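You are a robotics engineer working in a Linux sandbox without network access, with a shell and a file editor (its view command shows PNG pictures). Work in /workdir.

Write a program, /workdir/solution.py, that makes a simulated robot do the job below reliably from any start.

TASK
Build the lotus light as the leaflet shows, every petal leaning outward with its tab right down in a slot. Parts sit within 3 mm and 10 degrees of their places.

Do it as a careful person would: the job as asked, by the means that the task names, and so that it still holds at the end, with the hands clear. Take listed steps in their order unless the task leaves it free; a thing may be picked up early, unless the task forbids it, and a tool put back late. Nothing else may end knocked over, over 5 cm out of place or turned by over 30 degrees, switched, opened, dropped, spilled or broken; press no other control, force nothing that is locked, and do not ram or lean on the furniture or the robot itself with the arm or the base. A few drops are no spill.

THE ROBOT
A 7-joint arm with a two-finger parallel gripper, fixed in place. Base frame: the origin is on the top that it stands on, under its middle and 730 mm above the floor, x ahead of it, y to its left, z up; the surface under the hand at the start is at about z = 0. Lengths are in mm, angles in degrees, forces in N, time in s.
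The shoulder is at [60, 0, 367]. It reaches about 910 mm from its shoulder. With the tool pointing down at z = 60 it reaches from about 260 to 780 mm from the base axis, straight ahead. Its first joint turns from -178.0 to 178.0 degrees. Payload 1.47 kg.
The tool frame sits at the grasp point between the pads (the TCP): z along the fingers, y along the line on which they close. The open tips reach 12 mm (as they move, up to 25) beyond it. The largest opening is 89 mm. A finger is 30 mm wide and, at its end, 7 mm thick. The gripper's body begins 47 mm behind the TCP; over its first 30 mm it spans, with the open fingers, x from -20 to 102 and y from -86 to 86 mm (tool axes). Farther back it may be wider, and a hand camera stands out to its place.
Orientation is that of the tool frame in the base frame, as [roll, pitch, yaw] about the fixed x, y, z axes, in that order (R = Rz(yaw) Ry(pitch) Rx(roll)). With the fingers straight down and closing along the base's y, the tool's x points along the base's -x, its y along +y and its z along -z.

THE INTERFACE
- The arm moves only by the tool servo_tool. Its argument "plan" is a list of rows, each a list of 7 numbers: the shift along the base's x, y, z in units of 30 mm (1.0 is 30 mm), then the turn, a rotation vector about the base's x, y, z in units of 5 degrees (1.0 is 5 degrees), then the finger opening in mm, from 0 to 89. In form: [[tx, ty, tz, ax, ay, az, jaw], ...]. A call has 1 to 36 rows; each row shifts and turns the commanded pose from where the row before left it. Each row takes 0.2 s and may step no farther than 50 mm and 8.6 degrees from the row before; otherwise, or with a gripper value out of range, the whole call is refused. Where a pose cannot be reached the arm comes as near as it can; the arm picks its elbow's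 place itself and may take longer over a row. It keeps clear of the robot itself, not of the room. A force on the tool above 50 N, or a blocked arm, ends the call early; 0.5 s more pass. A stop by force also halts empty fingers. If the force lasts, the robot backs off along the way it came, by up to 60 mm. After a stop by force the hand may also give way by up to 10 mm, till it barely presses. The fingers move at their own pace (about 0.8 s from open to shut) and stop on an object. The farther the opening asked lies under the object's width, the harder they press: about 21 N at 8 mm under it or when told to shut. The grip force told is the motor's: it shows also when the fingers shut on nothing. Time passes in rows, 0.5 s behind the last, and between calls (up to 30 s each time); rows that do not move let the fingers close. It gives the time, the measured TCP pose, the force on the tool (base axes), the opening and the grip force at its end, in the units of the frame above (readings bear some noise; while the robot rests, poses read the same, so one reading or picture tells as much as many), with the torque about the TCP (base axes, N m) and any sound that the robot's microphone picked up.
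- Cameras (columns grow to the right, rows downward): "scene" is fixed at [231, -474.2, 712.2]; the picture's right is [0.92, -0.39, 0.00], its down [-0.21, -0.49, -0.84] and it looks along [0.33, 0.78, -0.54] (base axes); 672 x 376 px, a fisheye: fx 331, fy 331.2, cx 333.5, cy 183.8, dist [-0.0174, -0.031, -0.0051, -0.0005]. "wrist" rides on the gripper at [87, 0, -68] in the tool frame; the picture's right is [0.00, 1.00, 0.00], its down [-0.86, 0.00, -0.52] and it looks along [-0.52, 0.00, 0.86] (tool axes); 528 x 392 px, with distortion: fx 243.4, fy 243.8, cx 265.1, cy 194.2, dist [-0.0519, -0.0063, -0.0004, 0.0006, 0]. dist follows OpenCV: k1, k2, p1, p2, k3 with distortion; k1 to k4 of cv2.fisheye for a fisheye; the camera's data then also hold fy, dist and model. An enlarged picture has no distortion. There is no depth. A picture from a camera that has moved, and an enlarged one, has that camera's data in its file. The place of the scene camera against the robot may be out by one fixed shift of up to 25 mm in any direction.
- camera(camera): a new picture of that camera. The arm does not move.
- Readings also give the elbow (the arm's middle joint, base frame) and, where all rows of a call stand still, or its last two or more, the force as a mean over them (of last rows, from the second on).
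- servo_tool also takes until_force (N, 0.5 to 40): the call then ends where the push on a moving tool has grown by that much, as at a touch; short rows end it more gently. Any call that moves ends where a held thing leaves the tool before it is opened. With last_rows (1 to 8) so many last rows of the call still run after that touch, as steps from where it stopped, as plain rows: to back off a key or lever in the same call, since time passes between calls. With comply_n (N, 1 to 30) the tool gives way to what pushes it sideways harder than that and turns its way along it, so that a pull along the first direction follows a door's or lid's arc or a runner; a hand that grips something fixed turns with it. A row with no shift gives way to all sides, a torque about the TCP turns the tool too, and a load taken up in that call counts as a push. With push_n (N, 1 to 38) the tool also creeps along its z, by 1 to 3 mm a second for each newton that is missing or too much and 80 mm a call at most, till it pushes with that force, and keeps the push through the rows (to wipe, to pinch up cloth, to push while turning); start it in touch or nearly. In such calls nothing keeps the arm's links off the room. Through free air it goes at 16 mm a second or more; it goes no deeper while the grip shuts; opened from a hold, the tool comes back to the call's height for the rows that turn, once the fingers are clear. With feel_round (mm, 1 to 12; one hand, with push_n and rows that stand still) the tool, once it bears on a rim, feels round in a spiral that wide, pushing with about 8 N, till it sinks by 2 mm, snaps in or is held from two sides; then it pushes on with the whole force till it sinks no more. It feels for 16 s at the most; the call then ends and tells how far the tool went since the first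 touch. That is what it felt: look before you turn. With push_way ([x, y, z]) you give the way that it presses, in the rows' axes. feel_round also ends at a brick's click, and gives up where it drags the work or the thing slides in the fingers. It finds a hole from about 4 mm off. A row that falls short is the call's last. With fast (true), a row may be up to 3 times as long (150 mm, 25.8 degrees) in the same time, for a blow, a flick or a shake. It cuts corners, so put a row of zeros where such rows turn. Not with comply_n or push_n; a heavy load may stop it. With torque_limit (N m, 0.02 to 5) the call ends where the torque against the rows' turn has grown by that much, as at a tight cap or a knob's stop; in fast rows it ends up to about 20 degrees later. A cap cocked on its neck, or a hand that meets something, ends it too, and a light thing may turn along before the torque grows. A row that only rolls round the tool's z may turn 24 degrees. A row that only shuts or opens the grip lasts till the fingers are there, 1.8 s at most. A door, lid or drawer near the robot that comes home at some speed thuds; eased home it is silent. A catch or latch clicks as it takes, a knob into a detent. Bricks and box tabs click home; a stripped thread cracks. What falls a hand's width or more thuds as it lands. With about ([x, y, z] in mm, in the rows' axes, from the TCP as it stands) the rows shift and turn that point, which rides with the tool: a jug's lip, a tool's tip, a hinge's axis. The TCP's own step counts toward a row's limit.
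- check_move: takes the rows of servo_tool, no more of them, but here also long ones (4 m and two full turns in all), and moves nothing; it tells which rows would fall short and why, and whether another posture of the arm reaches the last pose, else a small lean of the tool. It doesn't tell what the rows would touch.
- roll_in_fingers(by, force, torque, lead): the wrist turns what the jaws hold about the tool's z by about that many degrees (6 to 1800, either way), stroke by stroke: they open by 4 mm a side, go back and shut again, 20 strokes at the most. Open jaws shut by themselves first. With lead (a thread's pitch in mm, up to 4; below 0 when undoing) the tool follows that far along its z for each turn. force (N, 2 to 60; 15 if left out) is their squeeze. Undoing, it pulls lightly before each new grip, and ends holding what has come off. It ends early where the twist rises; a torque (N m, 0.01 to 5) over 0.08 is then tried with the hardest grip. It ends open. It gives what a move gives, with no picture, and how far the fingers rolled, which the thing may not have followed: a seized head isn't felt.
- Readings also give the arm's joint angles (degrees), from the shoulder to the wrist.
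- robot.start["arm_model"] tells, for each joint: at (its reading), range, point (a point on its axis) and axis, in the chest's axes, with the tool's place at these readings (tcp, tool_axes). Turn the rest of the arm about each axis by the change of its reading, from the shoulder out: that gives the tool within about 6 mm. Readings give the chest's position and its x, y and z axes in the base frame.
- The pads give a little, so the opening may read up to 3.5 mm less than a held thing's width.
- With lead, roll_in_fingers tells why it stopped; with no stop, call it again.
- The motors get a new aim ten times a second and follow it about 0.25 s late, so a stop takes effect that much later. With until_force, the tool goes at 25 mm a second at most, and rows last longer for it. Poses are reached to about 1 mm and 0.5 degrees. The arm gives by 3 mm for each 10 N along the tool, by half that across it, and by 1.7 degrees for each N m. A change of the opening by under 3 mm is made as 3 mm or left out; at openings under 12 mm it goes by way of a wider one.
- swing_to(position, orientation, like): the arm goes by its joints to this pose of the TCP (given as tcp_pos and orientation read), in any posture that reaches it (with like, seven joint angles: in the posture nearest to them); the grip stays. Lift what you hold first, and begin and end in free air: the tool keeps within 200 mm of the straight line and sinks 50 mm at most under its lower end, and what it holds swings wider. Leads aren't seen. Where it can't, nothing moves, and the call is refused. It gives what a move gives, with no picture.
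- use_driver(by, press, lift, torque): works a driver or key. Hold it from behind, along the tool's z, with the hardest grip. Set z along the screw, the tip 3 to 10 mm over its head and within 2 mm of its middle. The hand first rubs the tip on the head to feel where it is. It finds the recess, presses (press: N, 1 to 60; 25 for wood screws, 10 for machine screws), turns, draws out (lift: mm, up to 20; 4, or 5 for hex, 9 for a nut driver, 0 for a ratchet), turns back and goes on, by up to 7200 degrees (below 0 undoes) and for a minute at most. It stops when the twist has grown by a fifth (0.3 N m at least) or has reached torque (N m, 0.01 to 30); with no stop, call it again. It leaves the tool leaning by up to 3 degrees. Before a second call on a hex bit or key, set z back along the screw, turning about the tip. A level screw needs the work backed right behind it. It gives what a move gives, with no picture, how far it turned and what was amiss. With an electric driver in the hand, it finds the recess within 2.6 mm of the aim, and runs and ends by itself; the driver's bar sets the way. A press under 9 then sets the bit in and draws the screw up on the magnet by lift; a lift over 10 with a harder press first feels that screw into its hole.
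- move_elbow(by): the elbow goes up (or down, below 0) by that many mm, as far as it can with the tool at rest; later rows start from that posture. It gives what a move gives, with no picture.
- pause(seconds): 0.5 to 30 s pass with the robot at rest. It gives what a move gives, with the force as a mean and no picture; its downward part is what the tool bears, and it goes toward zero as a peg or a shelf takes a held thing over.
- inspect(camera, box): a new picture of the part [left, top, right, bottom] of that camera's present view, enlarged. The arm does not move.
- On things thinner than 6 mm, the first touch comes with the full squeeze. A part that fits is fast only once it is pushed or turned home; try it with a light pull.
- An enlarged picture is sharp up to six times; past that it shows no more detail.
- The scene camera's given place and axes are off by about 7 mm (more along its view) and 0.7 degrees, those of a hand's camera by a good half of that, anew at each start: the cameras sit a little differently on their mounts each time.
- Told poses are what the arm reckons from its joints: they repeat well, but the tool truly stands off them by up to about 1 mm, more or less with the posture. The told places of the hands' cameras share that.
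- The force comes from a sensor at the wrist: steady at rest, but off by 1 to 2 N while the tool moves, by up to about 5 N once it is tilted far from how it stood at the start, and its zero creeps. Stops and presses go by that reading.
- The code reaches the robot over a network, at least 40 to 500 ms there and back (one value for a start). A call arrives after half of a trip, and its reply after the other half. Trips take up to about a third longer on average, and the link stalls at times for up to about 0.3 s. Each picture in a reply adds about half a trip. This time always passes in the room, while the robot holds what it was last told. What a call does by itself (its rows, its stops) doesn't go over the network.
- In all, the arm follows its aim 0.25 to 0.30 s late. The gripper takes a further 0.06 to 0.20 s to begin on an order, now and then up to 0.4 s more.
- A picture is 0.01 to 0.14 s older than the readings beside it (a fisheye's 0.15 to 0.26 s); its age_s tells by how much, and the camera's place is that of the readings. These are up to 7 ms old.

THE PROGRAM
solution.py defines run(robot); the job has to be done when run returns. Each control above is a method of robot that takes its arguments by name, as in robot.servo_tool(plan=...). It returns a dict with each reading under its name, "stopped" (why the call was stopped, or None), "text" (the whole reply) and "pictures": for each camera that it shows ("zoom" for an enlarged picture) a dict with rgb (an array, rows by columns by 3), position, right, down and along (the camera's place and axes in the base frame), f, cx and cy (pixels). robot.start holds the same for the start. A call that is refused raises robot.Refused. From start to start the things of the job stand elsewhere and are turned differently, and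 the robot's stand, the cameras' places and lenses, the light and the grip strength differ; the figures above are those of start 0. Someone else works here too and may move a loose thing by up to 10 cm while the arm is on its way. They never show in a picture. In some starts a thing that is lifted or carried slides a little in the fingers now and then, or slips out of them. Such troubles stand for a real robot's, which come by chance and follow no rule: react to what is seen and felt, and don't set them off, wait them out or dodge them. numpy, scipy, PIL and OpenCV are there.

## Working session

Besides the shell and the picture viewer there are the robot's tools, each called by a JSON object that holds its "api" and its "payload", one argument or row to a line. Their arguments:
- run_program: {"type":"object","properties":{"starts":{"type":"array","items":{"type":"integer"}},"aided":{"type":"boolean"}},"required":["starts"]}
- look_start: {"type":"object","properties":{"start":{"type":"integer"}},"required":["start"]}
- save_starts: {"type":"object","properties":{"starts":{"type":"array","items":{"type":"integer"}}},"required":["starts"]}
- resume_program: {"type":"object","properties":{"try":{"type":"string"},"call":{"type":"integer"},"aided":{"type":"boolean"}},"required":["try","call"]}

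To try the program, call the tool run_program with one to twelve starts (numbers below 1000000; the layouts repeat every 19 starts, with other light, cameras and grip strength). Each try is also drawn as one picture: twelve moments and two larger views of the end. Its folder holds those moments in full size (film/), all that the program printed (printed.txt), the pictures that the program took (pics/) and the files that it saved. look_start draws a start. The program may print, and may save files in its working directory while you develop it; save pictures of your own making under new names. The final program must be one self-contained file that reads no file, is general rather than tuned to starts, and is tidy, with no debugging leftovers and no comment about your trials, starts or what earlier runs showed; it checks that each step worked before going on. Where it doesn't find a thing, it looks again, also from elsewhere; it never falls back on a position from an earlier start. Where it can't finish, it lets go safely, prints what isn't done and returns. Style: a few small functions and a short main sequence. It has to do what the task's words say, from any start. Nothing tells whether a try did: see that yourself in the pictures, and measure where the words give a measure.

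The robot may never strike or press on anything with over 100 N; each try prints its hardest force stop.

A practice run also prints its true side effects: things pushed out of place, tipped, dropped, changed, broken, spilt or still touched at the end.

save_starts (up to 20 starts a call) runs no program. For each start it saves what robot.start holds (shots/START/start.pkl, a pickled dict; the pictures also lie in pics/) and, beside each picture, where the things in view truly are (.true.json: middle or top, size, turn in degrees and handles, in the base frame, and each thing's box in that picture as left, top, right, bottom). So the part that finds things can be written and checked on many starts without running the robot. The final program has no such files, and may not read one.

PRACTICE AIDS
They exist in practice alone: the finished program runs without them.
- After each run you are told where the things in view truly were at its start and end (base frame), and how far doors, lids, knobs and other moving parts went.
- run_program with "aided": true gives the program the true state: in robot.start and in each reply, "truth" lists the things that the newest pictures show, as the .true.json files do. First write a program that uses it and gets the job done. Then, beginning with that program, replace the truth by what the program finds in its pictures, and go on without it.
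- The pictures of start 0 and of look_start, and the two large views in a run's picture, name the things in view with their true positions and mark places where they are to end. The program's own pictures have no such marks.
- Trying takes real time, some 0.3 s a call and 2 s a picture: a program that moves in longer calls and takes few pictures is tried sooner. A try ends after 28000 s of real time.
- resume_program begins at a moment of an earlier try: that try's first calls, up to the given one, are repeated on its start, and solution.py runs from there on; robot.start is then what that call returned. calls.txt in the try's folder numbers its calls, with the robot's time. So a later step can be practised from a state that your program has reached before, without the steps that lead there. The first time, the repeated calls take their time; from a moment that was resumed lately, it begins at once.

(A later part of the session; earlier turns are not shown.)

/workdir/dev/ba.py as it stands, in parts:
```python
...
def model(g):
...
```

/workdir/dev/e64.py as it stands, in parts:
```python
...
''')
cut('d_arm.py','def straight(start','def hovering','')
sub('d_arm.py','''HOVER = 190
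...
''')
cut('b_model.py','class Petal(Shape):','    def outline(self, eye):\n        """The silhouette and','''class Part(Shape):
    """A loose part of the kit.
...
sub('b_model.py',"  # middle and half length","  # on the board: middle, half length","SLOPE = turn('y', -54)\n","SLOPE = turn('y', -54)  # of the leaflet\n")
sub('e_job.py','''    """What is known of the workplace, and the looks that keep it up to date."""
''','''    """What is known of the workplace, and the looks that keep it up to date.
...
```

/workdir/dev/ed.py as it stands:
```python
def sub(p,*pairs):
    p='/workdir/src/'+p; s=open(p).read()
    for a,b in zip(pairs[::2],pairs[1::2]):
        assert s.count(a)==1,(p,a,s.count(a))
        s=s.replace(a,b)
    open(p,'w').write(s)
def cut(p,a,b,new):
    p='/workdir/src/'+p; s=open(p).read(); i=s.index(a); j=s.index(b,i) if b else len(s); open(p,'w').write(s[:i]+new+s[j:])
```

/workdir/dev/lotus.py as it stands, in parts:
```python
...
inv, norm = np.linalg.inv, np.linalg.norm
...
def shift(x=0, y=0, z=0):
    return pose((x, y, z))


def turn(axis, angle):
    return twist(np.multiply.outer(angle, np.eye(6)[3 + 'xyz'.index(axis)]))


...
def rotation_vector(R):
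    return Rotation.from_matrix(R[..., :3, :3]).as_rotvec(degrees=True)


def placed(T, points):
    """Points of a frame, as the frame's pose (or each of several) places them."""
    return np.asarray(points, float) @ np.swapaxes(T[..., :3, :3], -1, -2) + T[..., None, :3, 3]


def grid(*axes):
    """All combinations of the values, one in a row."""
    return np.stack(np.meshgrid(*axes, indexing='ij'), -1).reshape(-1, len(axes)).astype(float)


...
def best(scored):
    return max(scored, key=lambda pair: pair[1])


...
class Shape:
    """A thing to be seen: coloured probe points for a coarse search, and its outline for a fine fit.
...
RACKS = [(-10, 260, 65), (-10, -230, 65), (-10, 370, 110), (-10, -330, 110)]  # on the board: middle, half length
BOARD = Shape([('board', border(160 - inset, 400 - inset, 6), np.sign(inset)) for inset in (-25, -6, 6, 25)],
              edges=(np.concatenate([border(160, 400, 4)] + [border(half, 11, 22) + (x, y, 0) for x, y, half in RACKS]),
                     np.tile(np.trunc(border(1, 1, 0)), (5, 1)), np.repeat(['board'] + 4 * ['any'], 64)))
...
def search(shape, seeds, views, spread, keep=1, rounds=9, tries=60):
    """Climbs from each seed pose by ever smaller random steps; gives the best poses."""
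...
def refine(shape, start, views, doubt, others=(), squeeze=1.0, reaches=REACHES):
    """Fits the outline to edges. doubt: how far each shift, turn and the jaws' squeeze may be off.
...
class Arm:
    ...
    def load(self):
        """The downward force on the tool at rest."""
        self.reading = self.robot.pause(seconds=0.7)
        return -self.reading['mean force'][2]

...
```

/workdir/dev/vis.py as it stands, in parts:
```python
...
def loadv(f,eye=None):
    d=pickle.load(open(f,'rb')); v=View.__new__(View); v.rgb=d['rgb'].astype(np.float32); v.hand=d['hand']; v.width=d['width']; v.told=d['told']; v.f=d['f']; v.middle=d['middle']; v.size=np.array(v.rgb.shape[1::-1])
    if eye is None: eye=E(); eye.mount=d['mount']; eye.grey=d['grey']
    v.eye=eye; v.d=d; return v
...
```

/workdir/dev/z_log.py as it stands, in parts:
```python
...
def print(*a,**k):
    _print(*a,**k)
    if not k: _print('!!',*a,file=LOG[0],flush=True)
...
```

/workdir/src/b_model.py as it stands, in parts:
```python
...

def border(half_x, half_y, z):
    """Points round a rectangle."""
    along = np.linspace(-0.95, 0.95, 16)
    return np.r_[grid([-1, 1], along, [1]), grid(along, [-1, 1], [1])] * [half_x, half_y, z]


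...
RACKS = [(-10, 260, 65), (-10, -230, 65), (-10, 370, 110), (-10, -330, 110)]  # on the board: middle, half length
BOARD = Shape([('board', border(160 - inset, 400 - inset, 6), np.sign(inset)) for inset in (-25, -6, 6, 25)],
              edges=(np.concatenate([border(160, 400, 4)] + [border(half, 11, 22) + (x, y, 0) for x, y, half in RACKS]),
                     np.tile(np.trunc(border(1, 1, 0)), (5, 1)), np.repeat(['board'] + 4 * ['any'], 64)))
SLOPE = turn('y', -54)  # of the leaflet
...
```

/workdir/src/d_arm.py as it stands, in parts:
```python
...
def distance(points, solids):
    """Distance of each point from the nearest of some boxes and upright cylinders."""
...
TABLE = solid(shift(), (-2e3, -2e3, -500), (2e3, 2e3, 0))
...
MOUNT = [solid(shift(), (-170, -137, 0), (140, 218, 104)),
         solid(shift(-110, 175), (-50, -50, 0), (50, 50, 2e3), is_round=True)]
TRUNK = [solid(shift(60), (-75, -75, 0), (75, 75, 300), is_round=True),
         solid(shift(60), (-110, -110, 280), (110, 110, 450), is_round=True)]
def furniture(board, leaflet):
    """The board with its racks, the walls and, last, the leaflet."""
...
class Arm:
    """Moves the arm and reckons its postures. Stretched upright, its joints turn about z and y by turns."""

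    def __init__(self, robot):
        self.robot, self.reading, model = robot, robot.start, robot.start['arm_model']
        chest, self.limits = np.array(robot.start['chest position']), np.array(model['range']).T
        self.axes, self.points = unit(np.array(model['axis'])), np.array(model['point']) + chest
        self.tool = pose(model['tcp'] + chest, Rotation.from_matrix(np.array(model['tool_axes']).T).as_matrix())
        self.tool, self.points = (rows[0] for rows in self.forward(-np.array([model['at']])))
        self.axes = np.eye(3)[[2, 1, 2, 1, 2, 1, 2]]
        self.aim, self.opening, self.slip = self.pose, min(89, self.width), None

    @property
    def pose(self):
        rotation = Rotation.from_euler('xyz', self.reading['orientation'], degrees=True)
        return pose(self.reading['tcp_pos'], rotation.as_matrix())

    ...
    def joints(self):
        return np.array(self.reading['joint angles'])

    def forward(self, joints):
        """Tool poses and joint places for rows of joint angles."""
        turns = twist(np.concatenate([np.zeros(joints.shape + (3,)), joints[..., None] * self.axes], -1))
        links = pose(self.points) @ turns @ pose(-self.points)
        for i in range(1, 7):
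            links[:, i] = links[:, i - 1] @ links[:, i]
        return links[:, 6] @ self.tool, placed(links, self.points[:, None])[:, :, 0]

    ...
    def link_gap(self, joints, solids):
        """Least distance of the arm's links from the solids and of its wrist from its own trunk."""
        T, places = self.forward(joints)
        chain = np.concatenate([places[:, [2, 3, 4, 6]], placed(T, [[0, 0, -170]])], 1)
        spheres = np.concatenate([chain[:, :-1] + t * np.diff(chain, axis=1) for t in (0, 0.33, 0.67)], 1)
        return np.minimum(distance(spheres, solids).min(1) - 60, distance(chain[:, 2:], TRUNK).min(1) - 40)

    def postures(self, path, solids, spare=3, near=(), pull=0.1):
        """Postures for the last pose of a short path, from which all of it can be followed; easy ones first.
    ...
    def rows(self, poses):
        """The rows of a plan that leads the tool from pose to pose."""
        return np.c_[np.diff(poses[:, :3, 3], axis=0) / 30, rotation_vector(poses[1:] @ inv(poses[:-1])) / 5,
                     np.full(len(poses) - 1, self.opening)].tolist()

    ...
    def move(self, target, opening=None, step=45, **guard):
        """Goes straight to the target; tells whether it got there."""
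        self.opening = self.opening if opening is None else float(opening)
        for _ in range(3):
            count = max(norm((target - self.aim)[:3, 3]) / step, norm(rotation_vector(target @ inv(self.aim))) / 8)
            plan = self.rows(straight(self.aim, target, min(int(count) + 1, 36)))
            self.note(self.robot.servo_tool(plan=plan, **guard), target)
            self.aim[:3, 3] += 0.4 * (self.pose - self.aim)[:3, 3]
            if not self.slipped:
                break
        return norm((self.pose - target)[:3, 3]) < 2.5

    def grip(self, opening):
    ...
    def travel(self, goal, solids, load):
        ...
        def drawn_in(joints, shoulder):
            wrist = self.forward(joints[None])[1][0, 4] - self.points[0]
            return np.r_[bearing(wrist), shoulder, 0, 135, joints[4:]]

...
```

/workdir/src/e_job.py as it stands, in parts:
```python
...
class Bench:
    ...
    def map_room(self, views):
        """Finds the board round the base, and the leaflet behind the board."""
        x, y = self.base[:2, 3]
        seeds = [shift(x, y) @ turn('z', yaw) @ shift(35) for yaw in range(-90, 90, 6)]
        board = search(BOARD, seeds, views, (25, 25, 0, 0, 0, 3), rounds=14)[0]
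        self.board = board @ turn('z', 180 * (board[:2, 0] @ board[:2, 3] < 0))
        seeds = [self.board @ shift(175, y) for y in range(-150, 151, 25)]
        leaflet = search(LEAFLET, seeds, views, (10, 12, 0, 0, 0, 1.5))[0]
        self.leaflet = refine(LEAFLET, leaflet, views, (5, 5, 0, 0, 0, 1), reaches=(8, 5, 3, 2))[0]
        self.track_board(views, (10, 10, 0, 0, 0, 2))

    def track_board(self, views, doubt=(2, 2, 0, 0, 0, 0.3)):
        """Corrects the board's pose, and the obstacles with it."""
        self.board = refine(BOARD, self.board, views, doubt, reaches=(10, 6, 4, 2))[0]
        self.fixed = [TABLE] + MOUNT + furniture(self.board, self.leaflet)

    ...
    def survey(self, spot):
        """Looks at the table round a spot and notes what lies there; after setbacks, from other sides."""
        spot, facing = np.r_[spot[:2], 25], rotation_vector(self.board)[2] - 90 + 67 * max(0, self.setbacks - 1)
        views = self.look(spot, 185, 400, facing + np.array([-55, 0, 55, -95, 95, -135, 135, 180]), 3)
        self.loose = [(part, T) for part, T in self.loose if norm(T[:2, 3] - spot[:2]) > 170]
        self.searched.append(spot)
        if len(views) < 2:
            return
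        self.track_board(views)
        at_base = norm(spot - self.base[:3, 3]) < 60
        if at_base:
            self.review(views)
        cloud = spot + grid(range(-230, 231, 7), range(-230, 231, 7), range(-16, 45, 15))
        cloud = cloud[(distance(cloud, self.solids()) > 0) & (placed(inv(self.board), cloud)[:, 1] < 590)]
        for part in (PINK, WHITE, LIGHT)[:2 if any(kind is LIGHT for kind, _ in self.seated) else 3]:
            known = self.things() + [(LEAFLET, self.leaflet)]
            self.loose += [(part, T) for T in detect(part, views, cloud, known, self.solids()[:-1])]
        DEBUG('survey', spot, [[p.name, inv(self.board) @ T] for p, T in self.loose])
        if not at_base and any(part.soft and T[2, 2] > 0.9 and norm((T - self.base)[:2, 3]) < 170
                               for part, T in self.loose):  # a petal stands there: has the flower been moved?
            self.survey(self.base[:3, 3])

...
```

View /tmp/m1.png

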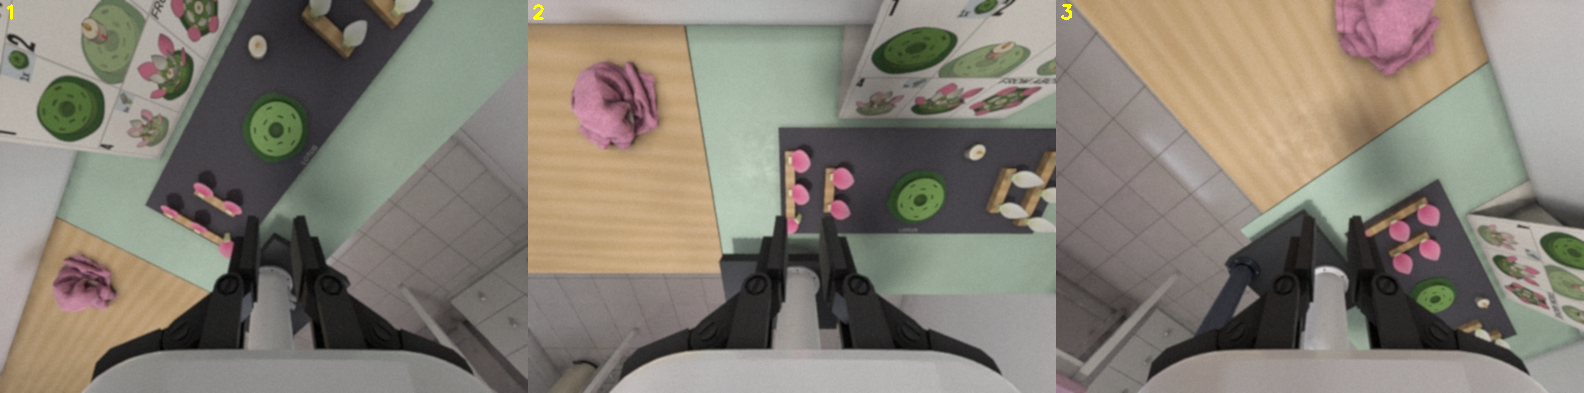

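```bash
cd /workdir/dev; cat vis.py | head -30; cat > t52.py <<'EOF'
from vis import *
import lotus
from multiprocessing import Pool
def racks(dy,z): return np.concatenate([grid(np.linspace(x-h+8,x+h-8,8),[y+d for d in dy],[z]) for x,y,h in RACKS])
B2=Shape(BOARD.probes+[('board',racks([0],22),-1),('board',racks([-28,28],6),1)],edges=BOARD.edges)
def job(d):
    st=pickle.load(open(d+'/state.pkl','rb'))
    views=[loadv(f'{d}/v{i:03d}.pkl') for i in (1,2,3)]
    for v in views: v.eye.grey=pickle.load(open(d+'/v012.pkl','rb'))['grey']; v.eye.mount=pickle.load(open(d+'/v012.pkl','rb'))['mount']
    yaw=45*round(rotation_vector(st['board'])[2]/45); x,y=st['base'][:2,3]
    truth=shift(x,y)@turn('z',yaw)@shift(35); out=[]
    for rep in range(3):
      for shape in (BOARD,B2):
        dx,dy=(0,0) if rep==0 else np.random.default_rng(rep+int(d.split('start')[1])).uniform(-45,45,2)
        seeds=[shift(x+dx,y+dy)@turn('z',a)@shift(35) for a in range(-90,90,6)]
        Ts=search(shape,seeds,views,(25,25,0,0,0,3),rounds=14,keep=1 if shape is BOARD else 4)
        T,q=best(refine(shape,T@turn('z',180*(T[:2,0]@T[:2,3]<0)),views,(10,10,0,0,0,2),reaches=(10,6,4,2)) for T in Ts)
        e=inv(truth)@T; out.append((round(float(norm(e[:2,3]))),round(float(q),2)))
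    return d.split('/')[-1],int(d.split('start')[1])%19,out
ds=[d for d in sorted(glob.glob('/workdir/runs/03[89]_*')+glob.glob('/workdir/runs/04[014]_*')) if os.path.exists(d+'/state.pkl')]
with Pool(8) as p:
    for r in p.imap(job,ds): print(r[0],r[1],'old',r[2][::2],'new',r[2][1::2])
EOF
sed -i '1a import os' t52.py; nproc; time python t52.py
```

```text
import sys,glob,pickle,time; sys.path.insert(0,'/workdir/dev')
from lotus import *
np.set_printoptions(precision=2,suppress=True,linewidth=180)
def load(fs,eye=None):
    ps=[pickle.load(open(f,'rb')) for f in fs]; eye=eye or Eye(ps[0],ps[0]['tcp']); return [View(p,p['tcp'],eye) for p in ps],ps
def draw(v,items,img=None,sq=1):
    im=np.uint8(v.rgb[...,::-1]).copy() if img is None else img
    for shape,T in items:
        T=T@np.diag([1,sq,1,1]); P,S,C=shape.outline(placed(inv(T),v.pose[:3,3])[0])
        for u in v.project(placed(T,P)):
            if np.abs(u).max()<3000: cv2.circle(im,tuple(int(k) for k in u*16),12,(0,255,255),-1,cv2.LINE_AA,shift=4)
    return im
def sheet(tiles,n,out='/tmp/m1.png',k=1):
    h=max(t.shape[0] for t in tiles); w=max(t.shape[1] for t in tiles); tiles=[np.pad(t,((0,h-t.shape[0]),(0,w-t.shape[1]),(0,0))) for t in tiles]
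    while len(tiles)%n: tiles.append(tiles[0]*0)
    m=np.vstack([np.hstack(tiles[i:i+n]) for i in range(0,len(tiles),n)]); cv2.imwrite(out,cv2.resize(m,None,fx=k,fy=k,interpolation=cv2.INTER_AREA))
def grey(views):
    c=np.concatenate([v.chroma[(v.contrast[...,0]>35)&(v.contrast[...,0]<85)] for v in views]); H,a,b=np.histogram2d(c[:,0],c[:,1],bins=40,range=[[-.02,.18],[-.05,.3]]); i,j=np.unravel_index(H.argmax(),H.shape); return np.array([a[i]+.0025,b[j]+.004])
def cmap(v):
    c=v.colours; return np.uint8(np.clip(c['pink'][...,None]*[200,0,255]+c['white'][...,None]*[255,255,255]+c['collar'][...,None]*[0,220,255]+c['green'][...,None]*[0,160,0]+c['board'][...,None]*[90,30,30],0,255))
def ang(T): return Rotation.from_matrix(T[:3,:3]).as_euler('ZYX',degrees=True)
NAMES={p.name:p for p in (PINK,WHITE,LIGHT)}
class E: pass
def loadv(f,eye=None):
    d=pickle.load(open(f,'rb')); v=View.__new__(View); v.rgb=d['rgb'].astype(np.float32); v.hand=d['hand']; v.width=d['width']; v.told=d['told']; v.f=d['f']; v.middle=d['middle']; v.size=np.array(v.rgb.shape[1::-1])
    if eye is None: eye=E(); eye.mount=d['mount']; eye.grey=d['grey']
    v.eye=eye; v.d=d; return v
def run_views(run):
    fs=sorted(glob.glob(f'/workdir/runs/{run}*/v*.pkl')); e=loadv(fs[-1]).eye; return [loadv(f,e) for f in fs]
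def dots(v,P,im,c=(0,255,255)):
2
038_start19 0 old [(4, 0.36), (4, 0.36), (4, 0.36)] new [(4, 0.36), (4, 0.36), (5, 0.36)]
038_start20 1 old [(1, 0.54), (1, 0.54), (1, 0.54)] new [(1, 0.54), (1, 0.54), (1, 0.54)]
038_start21 2 old [(1, 0.49), (1, 0.49), (1, 0.49)] new [(1, 0.5), (1, 0.49), (1, 0.49)]
038_start22 3 old [(1, 0.51), (1, 0.51), (1, 0.51)] new [(1, 0.51), (1, 0.51), (1, 0.51)]
038_start23 4 old [(7, 0.35), (7, 0.35), (7, 0.35)] new [(7, 0.36), (7, 0.36), (7, 0.36)]
038_start24 5 old [(3, 0.39), (3, 0.39), (3, 0.39)] new [(3, 0.39), (3, 0.39), (3, 0.39)]
038_start25 6 old [(2, 0.54), (2, 0.54), (2, 0.53)] new [(2, 0.54), (2, 0.54), (2, 0.54)]
038_start26 7 old [(1, 0.59), (1, 0.59), (1, 0.59)] new [(1, 0.59), (1, 0.59), (1, 0.59)]
038_start27 8 old [(1, 0.51), (1, 0.51), (1, 0.51)] new [(1, 0.51), (1, 0.51), (1, 0.51)]
038_start28 9 old [(3, 0.46), (3, 0.45), (3, 0.46)] new [(3, 0.46), (3, 0.46), (3, 0.46)]
039_start29 10 old [(26, 0.23), (26, 0.23), (26, 0.23)] new [(6, 0.36), (6, 0.36), (6, 0.36)]
039_start30 11 old [(1, 0.54), (1, 0.54), (1, 0.54)] new [(1, 0.54), (1, 0.54), (1, 0.54)]
039_start31 12 old [(1, 0.5), (1, 0.5), (1, 0.5)] new [(1, 0.5), (1, 0.5), (1, 0.5)]
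039_start32 13 old [(5, 0.38), (5, 0.38), (5, 0.38)] new [(4, 0.37), (4, 0.37), (4, 0.37)]
039_start33 14 old [(5, 0.37), (5, 0.37), (5, 0.37)] new [(5, 0.37), (5, 0.37), (5, 0.37)]
039_start34 15 old [(3, 0.34), (3, 0.34), (3, 0.34)] new [(3, 0.34), (3, 0.34), (3, 0.34)]
039_start35 16 old [(1, 0.53), (1, 0.53), (1, 0.53)] new [(1, 0.53), (1, 0.53), (1, 0.53)]
039_start36 17 old [(2, 0.46), (2, 0.47), (2, 0.47)] new [(2, 0.46), (2, 0.47), (2, 0.47)]
039_start37 18 old [(1, 0.48), (1, 0.48), (1, 0.48)] new [(1, 0.48), (1, 0.48), (1, 0.48)]
039_start38 0 old [(3, 0.49), (3, 0.49), (3, 0.49)] new [(3, 0.49), (3, 0.49), (3, 0.48)]
040_start39 1 old [(3, 0.45), (3, 0.45), (3, 0.45)] new [(3, 0.45), (3, 0.45), (3, 0.45)]
040_start40 2 old [(2, 0.49), (2, 0.48), (2, 0.49)] new [(2, 0.49), (2, 0.49), (2, 0.49)]
040_start41 3 old [(0, 0.57), (0, 0.57), (0, 0.57)] new [(0, 0.57), (0, 0.57), (0, 0.57)]
040_start42 4 old [(3, 0.46), (3, 0.46), (3, 0.46)] new [(3, 0.46), (3, 0.46), (3, 0.46)]
040_start43 5 old [(3, 0.49), (3, 0.49), (3, 0.49)] new [(3, 0.49), (3, 0.49), (3, 0.49)]
040_start44 6 old [(1, 0.55), (1, 0.55), (1, 0.55)] new [(1, 0.55), (1, 0.55), (1, 0.55)]
040_start45 7 old [(1, 0.38), (1, 0.39), (1, 0.39)] new [(1, 0.39), (1, 0.39), (1, 0.39)]
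040_start46 8 old [(3, 0.35), (3, 0.35), (3, 0.35)] new [(3, 0.35), (3, 0.35), (3, 0.35)]
040_start47 9 old [(3, 0.49), (3, 0.49), (3, 0.49)] new [(3, 0.49), (3, 0.49), (3, 0.49)]
040_start48 10 old [(2, 0.44), (55, 0.19), (2, 0.45)] new [(2, 0.45), (2, 0.45), (2, 0.45)]
040_start49 11 old [(3, 0.41), (3, 0.41), (3, 0.41)] new [(3, 0.41), (3, 0.41), (3, 0.41)]
040_start50 12 old [(2, 0.52), (2, 0.52), (2, 0.52)] new [(2, 0.52), (2, 0.52), (2, 0.52)]
041_start51 13 old [(2, 0.5), (2, 0.5), (2, 0.5)] new [(2, 0.5), (2, 0.5), (2, 0.5)]
041_start52 14 old [(3, 0.4), (3, 0.4), (3, 0.4)] new [(3, 0.4), (3, 0.4), (3, 0.4)]
041_start53 15 old [(1, 0.53), (1, 0.53), (1, 0.53)] new [(1, 0.53), (1, 0.53), (1, 0.53)]
041_start54 16 old [(2, 0.48), (2, 0.48), (2, 0.48)] new [(2, 0.48), (2, 0.48), (2, 0.48)]
041_start55 17 old [(3, 0.47), (3, 0.47), (3, 0.47)] new [(3, 0.47), (3, 0.47), (3, 0.47)]
041_start56 18 old [(0, 0.6), (0, 0.6), (0, 0.6)] new [(0, 0.6), (0, 0.6), (0, 0.6)]
041_start57 0 old [(5, 0.44), (5, 0.44), (5, 0.44)] new [(5, 0.45), (5, 0.44), (5, 0.45)]
041_start58 1 old [(2, 0.45), (2, 0.45), (2, 0.45)] new [(2, 0.45), (2, 0.45), (2, 0.45)]
041_start59 2 old [(2, 0.52), (2, 0.52), (2, 0.52)] new [(2, 0.52), (2, 0.52), (2, 0.52)]
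041_start60 3 old [(4, 0.36), (4, 0.36), (4, 0.36)] new [(4, 0.36), (4, 0.36), (4, 0.36)]
041_start61 4 old [(1, 0.52), (1, 0.52), (1, 0.52)] new [(1, 0.52), (1, 0.52), (1, 0.52)]
041_start62 5 old [(3, 0.42), (88, 0.11), (3, 0.42)] new [(3, 0.42), (3, 0.42), (3, 0.42)]
044_start67 10 old [(27, 0.28), (87, 0.11), (27, 0.28)] new [(3, 0.42), (3, 0.42), (3, 0.42)]
044_start68 11 old [(2, 0.5), (2, 0.5), (2, 0.5)] new [(2, 0.5), (2, 0.5), (2, 0.5)]
real	0m41.819s
user	1m20.964s
sys	0m1.576s
```

```bash
cd /workdir; cp -r src src_v043; cd dev; cat ed.py; python - <<'EOF'
from ed import *
sub('b_model.py',
"""def border(half_x, half_y, z):
""","""def along_racks(asides, z):
    \"\"\"Points on lines that run along the racks, so far aside of their middles.\"\"\"
    return np.concatenate([grid(np.linspace(8 - half, half - 8, 8), asides, [z]) + (x, y, 0) for x, y, half in RACKS])


def border(half_x, half_y, z):
""",
"""BOARD = Shape([('board', border(160 - inset, 400 - inset, 6), np.sign(inset)) for inset in (-25, -6, 6, 25)],
""","""BOARD = Shape([('board', border(160 - inset, 400 - inset, 6), np.sign(inset)) for inset in (-25, -6, 6, 25)]
              + [('board', along_racks([0], 22), -1), ('board', along_racks([-28, 28], 6), 1)],
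""")
sub('e_job.py',
"""        board = search(BOARD, seeds, views, (25, 25, 0, 0, 0, 3), rounds=14)[0]
        self.board = board @ turn('z', 180 * (board[:2, 0] @ board[:2, 3] < 0))
""","""        boards = search(BOARD, seeds, views, (25, 25, 0, 0, 0, 3), keep=4, rounds=14)
        boards = [T @ turn('z', 180 * (T[:2, 0] @ T[:2, 3] < 0)) for T in boards]
        self.board = best(refine(BOARD, T, views, (10, 10, 0, 0, 0, 2), reaches=(10, 6, 4, 2)) for T in boards)[0]
""",
"""        self.track_board(views, (10, 10, 0, 0, 0, 2))

    def track_board(self, views, doubt=(2, 2, 0, 0, 0, 0.3)):
""","""        self.track_board(views)

    def track_board(self, views):
""",
"refine(BOARD, self.board, views, doubt, reaches","refine(BOARD, self.board, views, (2, 2, 0, 0, 0, 0.3), reaches")
EOF
python t51.py "[(2,2,(0,0,0)),(3,3,(0,0,0)),(3,3,(0,-70,0)),(3,3,(-45,-55,25)),(3,3,(-78,-20,55)),(3,3,(-78,0,115)),(3,3,(-78,0,180)),(4,4,(0,-40,-100)),(4,4,(0,-50,-45)),(4,4,(0,-50,0)),(5,5,(0,5,0)),(5,5,(-70,0,-5)),(5,5,(-76,0,50)),(6,6,(0,0,15))]" ; sed -i 's/r=60\*/r=55*/' t51.py; python t51.py "[(2,2,(0,0,0)),(3,3,(0,0,0)),(3,3,(0,-70,0)),(3,3,(-45,-55,25)),(3,3,(-78,-20,55)),(3,3,(-78,0,115)),(3,3,(-78,0,180)),(4,4,(0,-40,-100)),(4,4,(0,-50,-45)),(4,4,(0,-50,0)),(5,5,(0,5,0)),(5,5,(-70,0,-5)),(5,5,(-76,0,50)),(6,6,(0,0,15))]"
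```

```text
def sub(p,*pairs):
    p='/workdir/src/'+p; s=open(p).read()
    for a,b in zip(pairs[::2],pairs[1::2]):
        assert s.count(a)==1,(p,a,s.count(a))
        s=s.replace(a,b)
    open(p,'w').write(s)
def cut(p,a,b,new):
    p='/workdir/src/'+p; s=open(p).read(); i=s.index(a); j=s.index(b,i) if b else len(s); open(p,'w').write(s[:i]+new+s[j:])
```

View /tmp/m1.png

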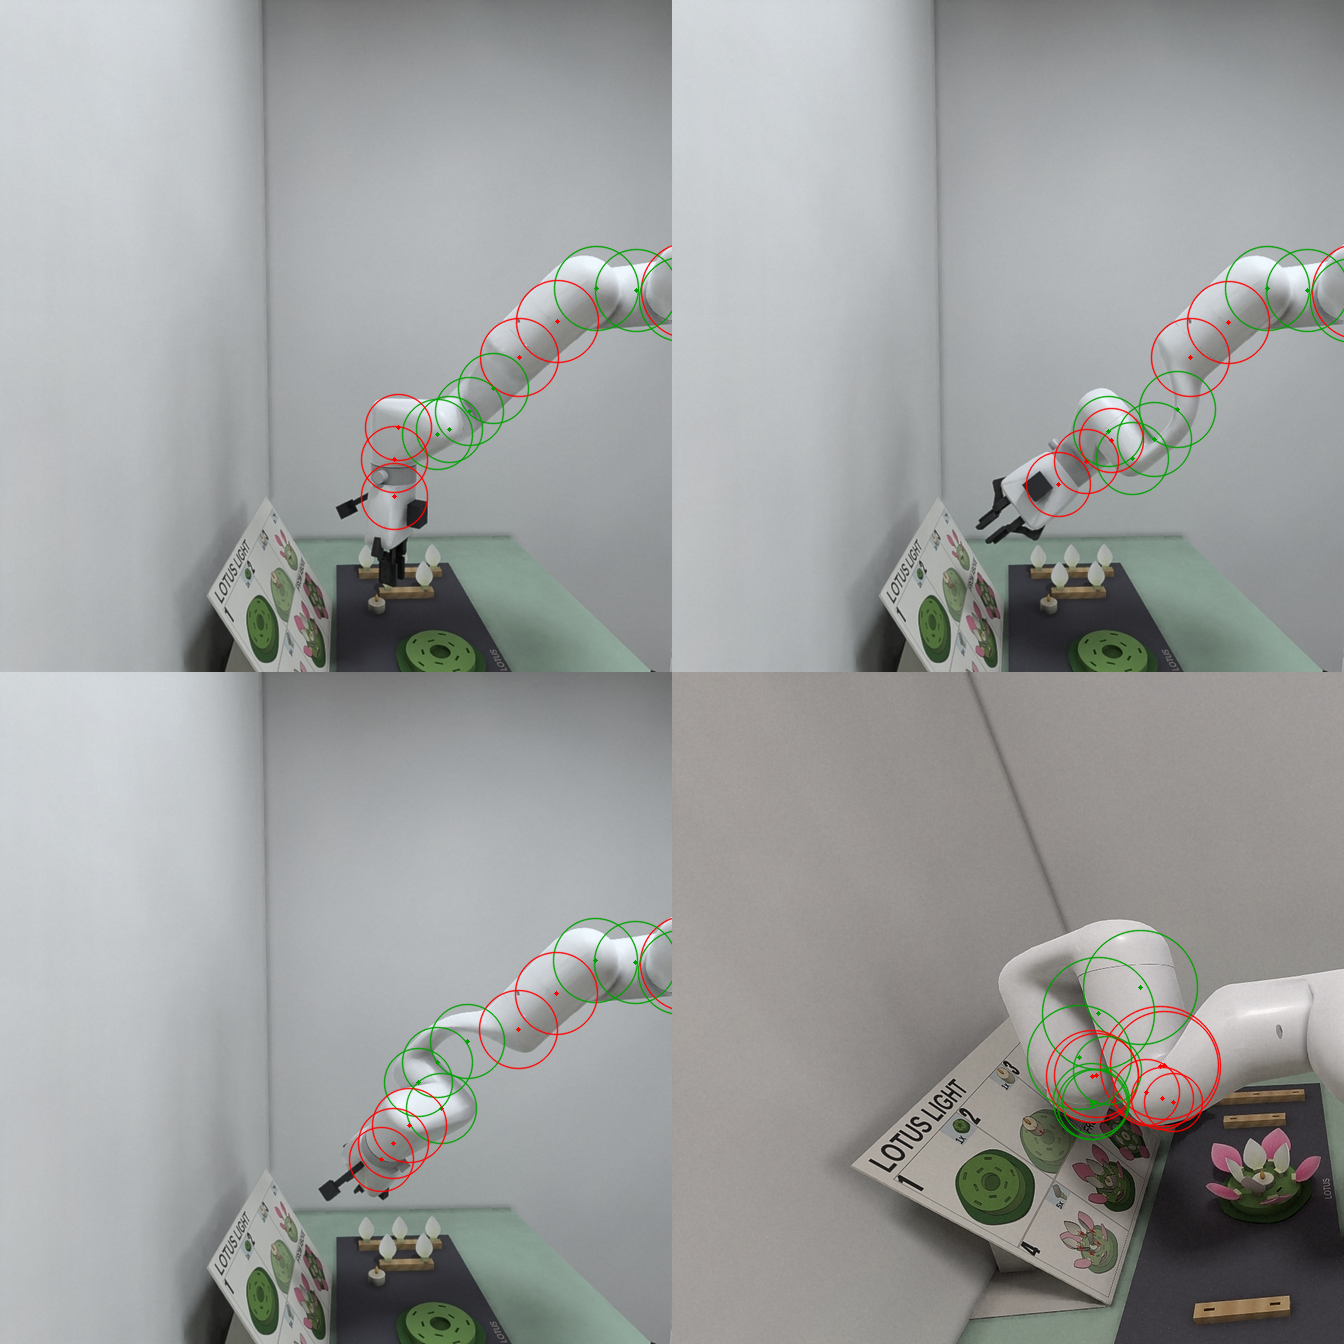

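```bash
cd /workdir/dev; python - <<'EOF'
from ed import *
sub('d_arm.py',
'''    """Moves the arm and reckons its postures. Stretched upright, its joints turn about z and y by turns."""
''','''    """Moves the arm and reckons its postures. Stretched upright, its joints turn about z and y by turns."""
    # Middles of balls that cover the links, each from the joint that carries it.
    BALLS = {2: [(0, 0, 0)], 3: [(0, 0, 0), (0, -80, 0), (-70, -75, 45), (-78, -30, 100), (-78, 0, 170)],
             4: [(0, -40, -100), (0, -55, -45), (0, -55, 0)], 5: [(0, 15, 0), (-76, 0, -5), (-76, 0, 50)], 6: [(0, 0, 0)]}
''',
'''        self.tool, self.points = (rows[0] for rows in self.forward(-np.array([model['at']])))
        self.axes = np.eye(3)[[2, 1, 2, 1, 2, 1, 2]]
''','''        tools, frames = self.forward(-np.array([model['at']]))
        self.tool, self.points, self.axes = tools[0], frames[0, :, :3, 3], np.eye(3)[[2, 1, 2, 1, 2, 1, 2]]
''',
'"""Tool poses and joint places for rows of joint angles."""','"""Tool poses and joint frames for rows of joint angles."""',
"return links[:, 6] @ self.tool, placed(links, self.points[:, None])[:, :, 0]","return links[:, 6] @ self.tool, links @ pose(self.points)",
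'''        T, places = self.forward(joints)
        chain = np.concatenate([places[:, [2, 3, 4, 6]], placed(T, [[0, 0, -170]])], 1)
        spheres = np.concatenate([chain[:, :-1] + t * np.diff(chain, axis=1) for t in (0, 0.33, 0.67)], 1)
        return np.minimum(distance(spheres, solids).min(1) - 60, distance(chain[:, 2:], TRUNK).min(1) - 40)
''','''        frames = self.forward(joints)[1]
        balls = np.concatenate([placed(frames[:, joint], middles) for joint, middles in self.BALLS.items()], 1)
        return np.minimum(distance(balls, solids).min(1) - 58, distance(frames[:, 5:, :3, 3], TRUNK).min(1) - 40)
''',
"wrist = self.forward(joints[None])[1][0, 4] - self.points[0]","wrist = self.forward(joints[None])[1][0, 4, :3, 3] - self.points[0]",
'''"""Goes straight to the target; tells whether it got there."""''','''"""Goes straight to the target; tells whether it got there with no link touching anything."""''',
"return norm((self.pose - target)[:3, 3]) < 2.5\n","return norm((self.pose - target)[:3, 3]) < 2.5 and 'leant on' not in self.reading['text']\n")
EOF
awk 'length>120' ../src/*.py | grep -v DEBUG
cat >> z_log.py <<'EOF'
_note=Arm.note
def note(self,reading,target):
    for l in reading['text'].split('\n'):
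        if ' lean' in l or 'struck' in l or 'bump' in l or 'hit ' in l: print('LEAN',reading['t'],l[:150],reading['joint angles'])
    _note(self,reading,target)
Arm.note=note
EOF
cd /workdir; sh dev/build.sh z_full.py; cd dev; python - <<'EOF'
from vis import *
import types
st=pickle.load(open('/workdir/runs/044_start68/state.pkl','rb'))
arm=Arm(types.SimpleNamespace(start=st['start'])); print(arm.points.round(), placed(arm.tool,[0,0,-170]))
solids=furniture(st['board'],st['leaflet'])
print(arm.link_gap(np.array([[13.1, 91.2, -67.0, 83.9, -143.4, -22.4, -117.9]]),solids), arm.link_gap(np.array([arm.joints]),solids+MOUNT))
for h in (-85,-55,0,55,85): print(h,arm.link_gap(np.array([[h, -29, 0, 127, 0, 72, 0.]]),MOUNT+[TABLE]))
for f in sorted(glob.glob('/workdir/shots/*/start.pkl')):
    s=pickle.load(open(f,'rb')); a=Arm(types.SimpleNamespace(start=s)); print(f.split('/')[-2],a.link_gap(a.joints[None],MOUNT+[TABLE]).round(),end='; ')
EOF
```

```text
             4: [(0, -40, -100), (0, -55, -45), (0, -55, 0)], 5: [(0, 15, 0), (-76, 0, -5), (-76, 0, 50)], 6: [(0, 0, 0)]}
[[  60.    0.  367.]
 [  60.   -0.  367.]
 [  60.   -0.  660.]
 [ 113.    0.  660.]
 [  35.    0. 1003.]
 [  35.    0. 1003.]
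 [ -41.    0. 1100.]] [[ -40.98    0.12 1079.62]]
[-32.03] [80.24]
-85 [10.97]
-55 [-1.76]
0 [69.23]
55 [134.55]
85 [86.09]
0 [126.]; 1 [56.]; 10 [124.]; 11 [64.]; 12 [126.]; 13 [152.]; 14 [168.]; 15 [115.]; 16 [161.]; 17 [144.]; 18 [165.]; 2 [187.]; 3 [94.]; 4 [96.]; 5 [118.]; 6 [151.]; 7 [73.]; 8 [145.]; 9 [29.]; 
```

```bash
cd /workdir/dev; python - <<'EOF'
from ed import *
cut('d_arm.py',"    BALLS = {","\n\n    def __init__(self, robot):","""    BALLS = {2: [(0, 0, 0)],
             3: [(0, 0, 0), (0, -80, 0), (-70, -75, 45), (-78, -30, 100), (-78, 0, 170)],
             4: [(0, -40, -100), (0, -55, -45), (0, -55, 0)],
             5: [(0, 15, 0), (-76, 0, -5), (-76, 0, 50)],
             6: [(0, 0, 0)]}""")
EOF
cd /workdir; sh dev/build.sh z_full.py; python -m py_compile solution.py
```

```text
(no output)
```

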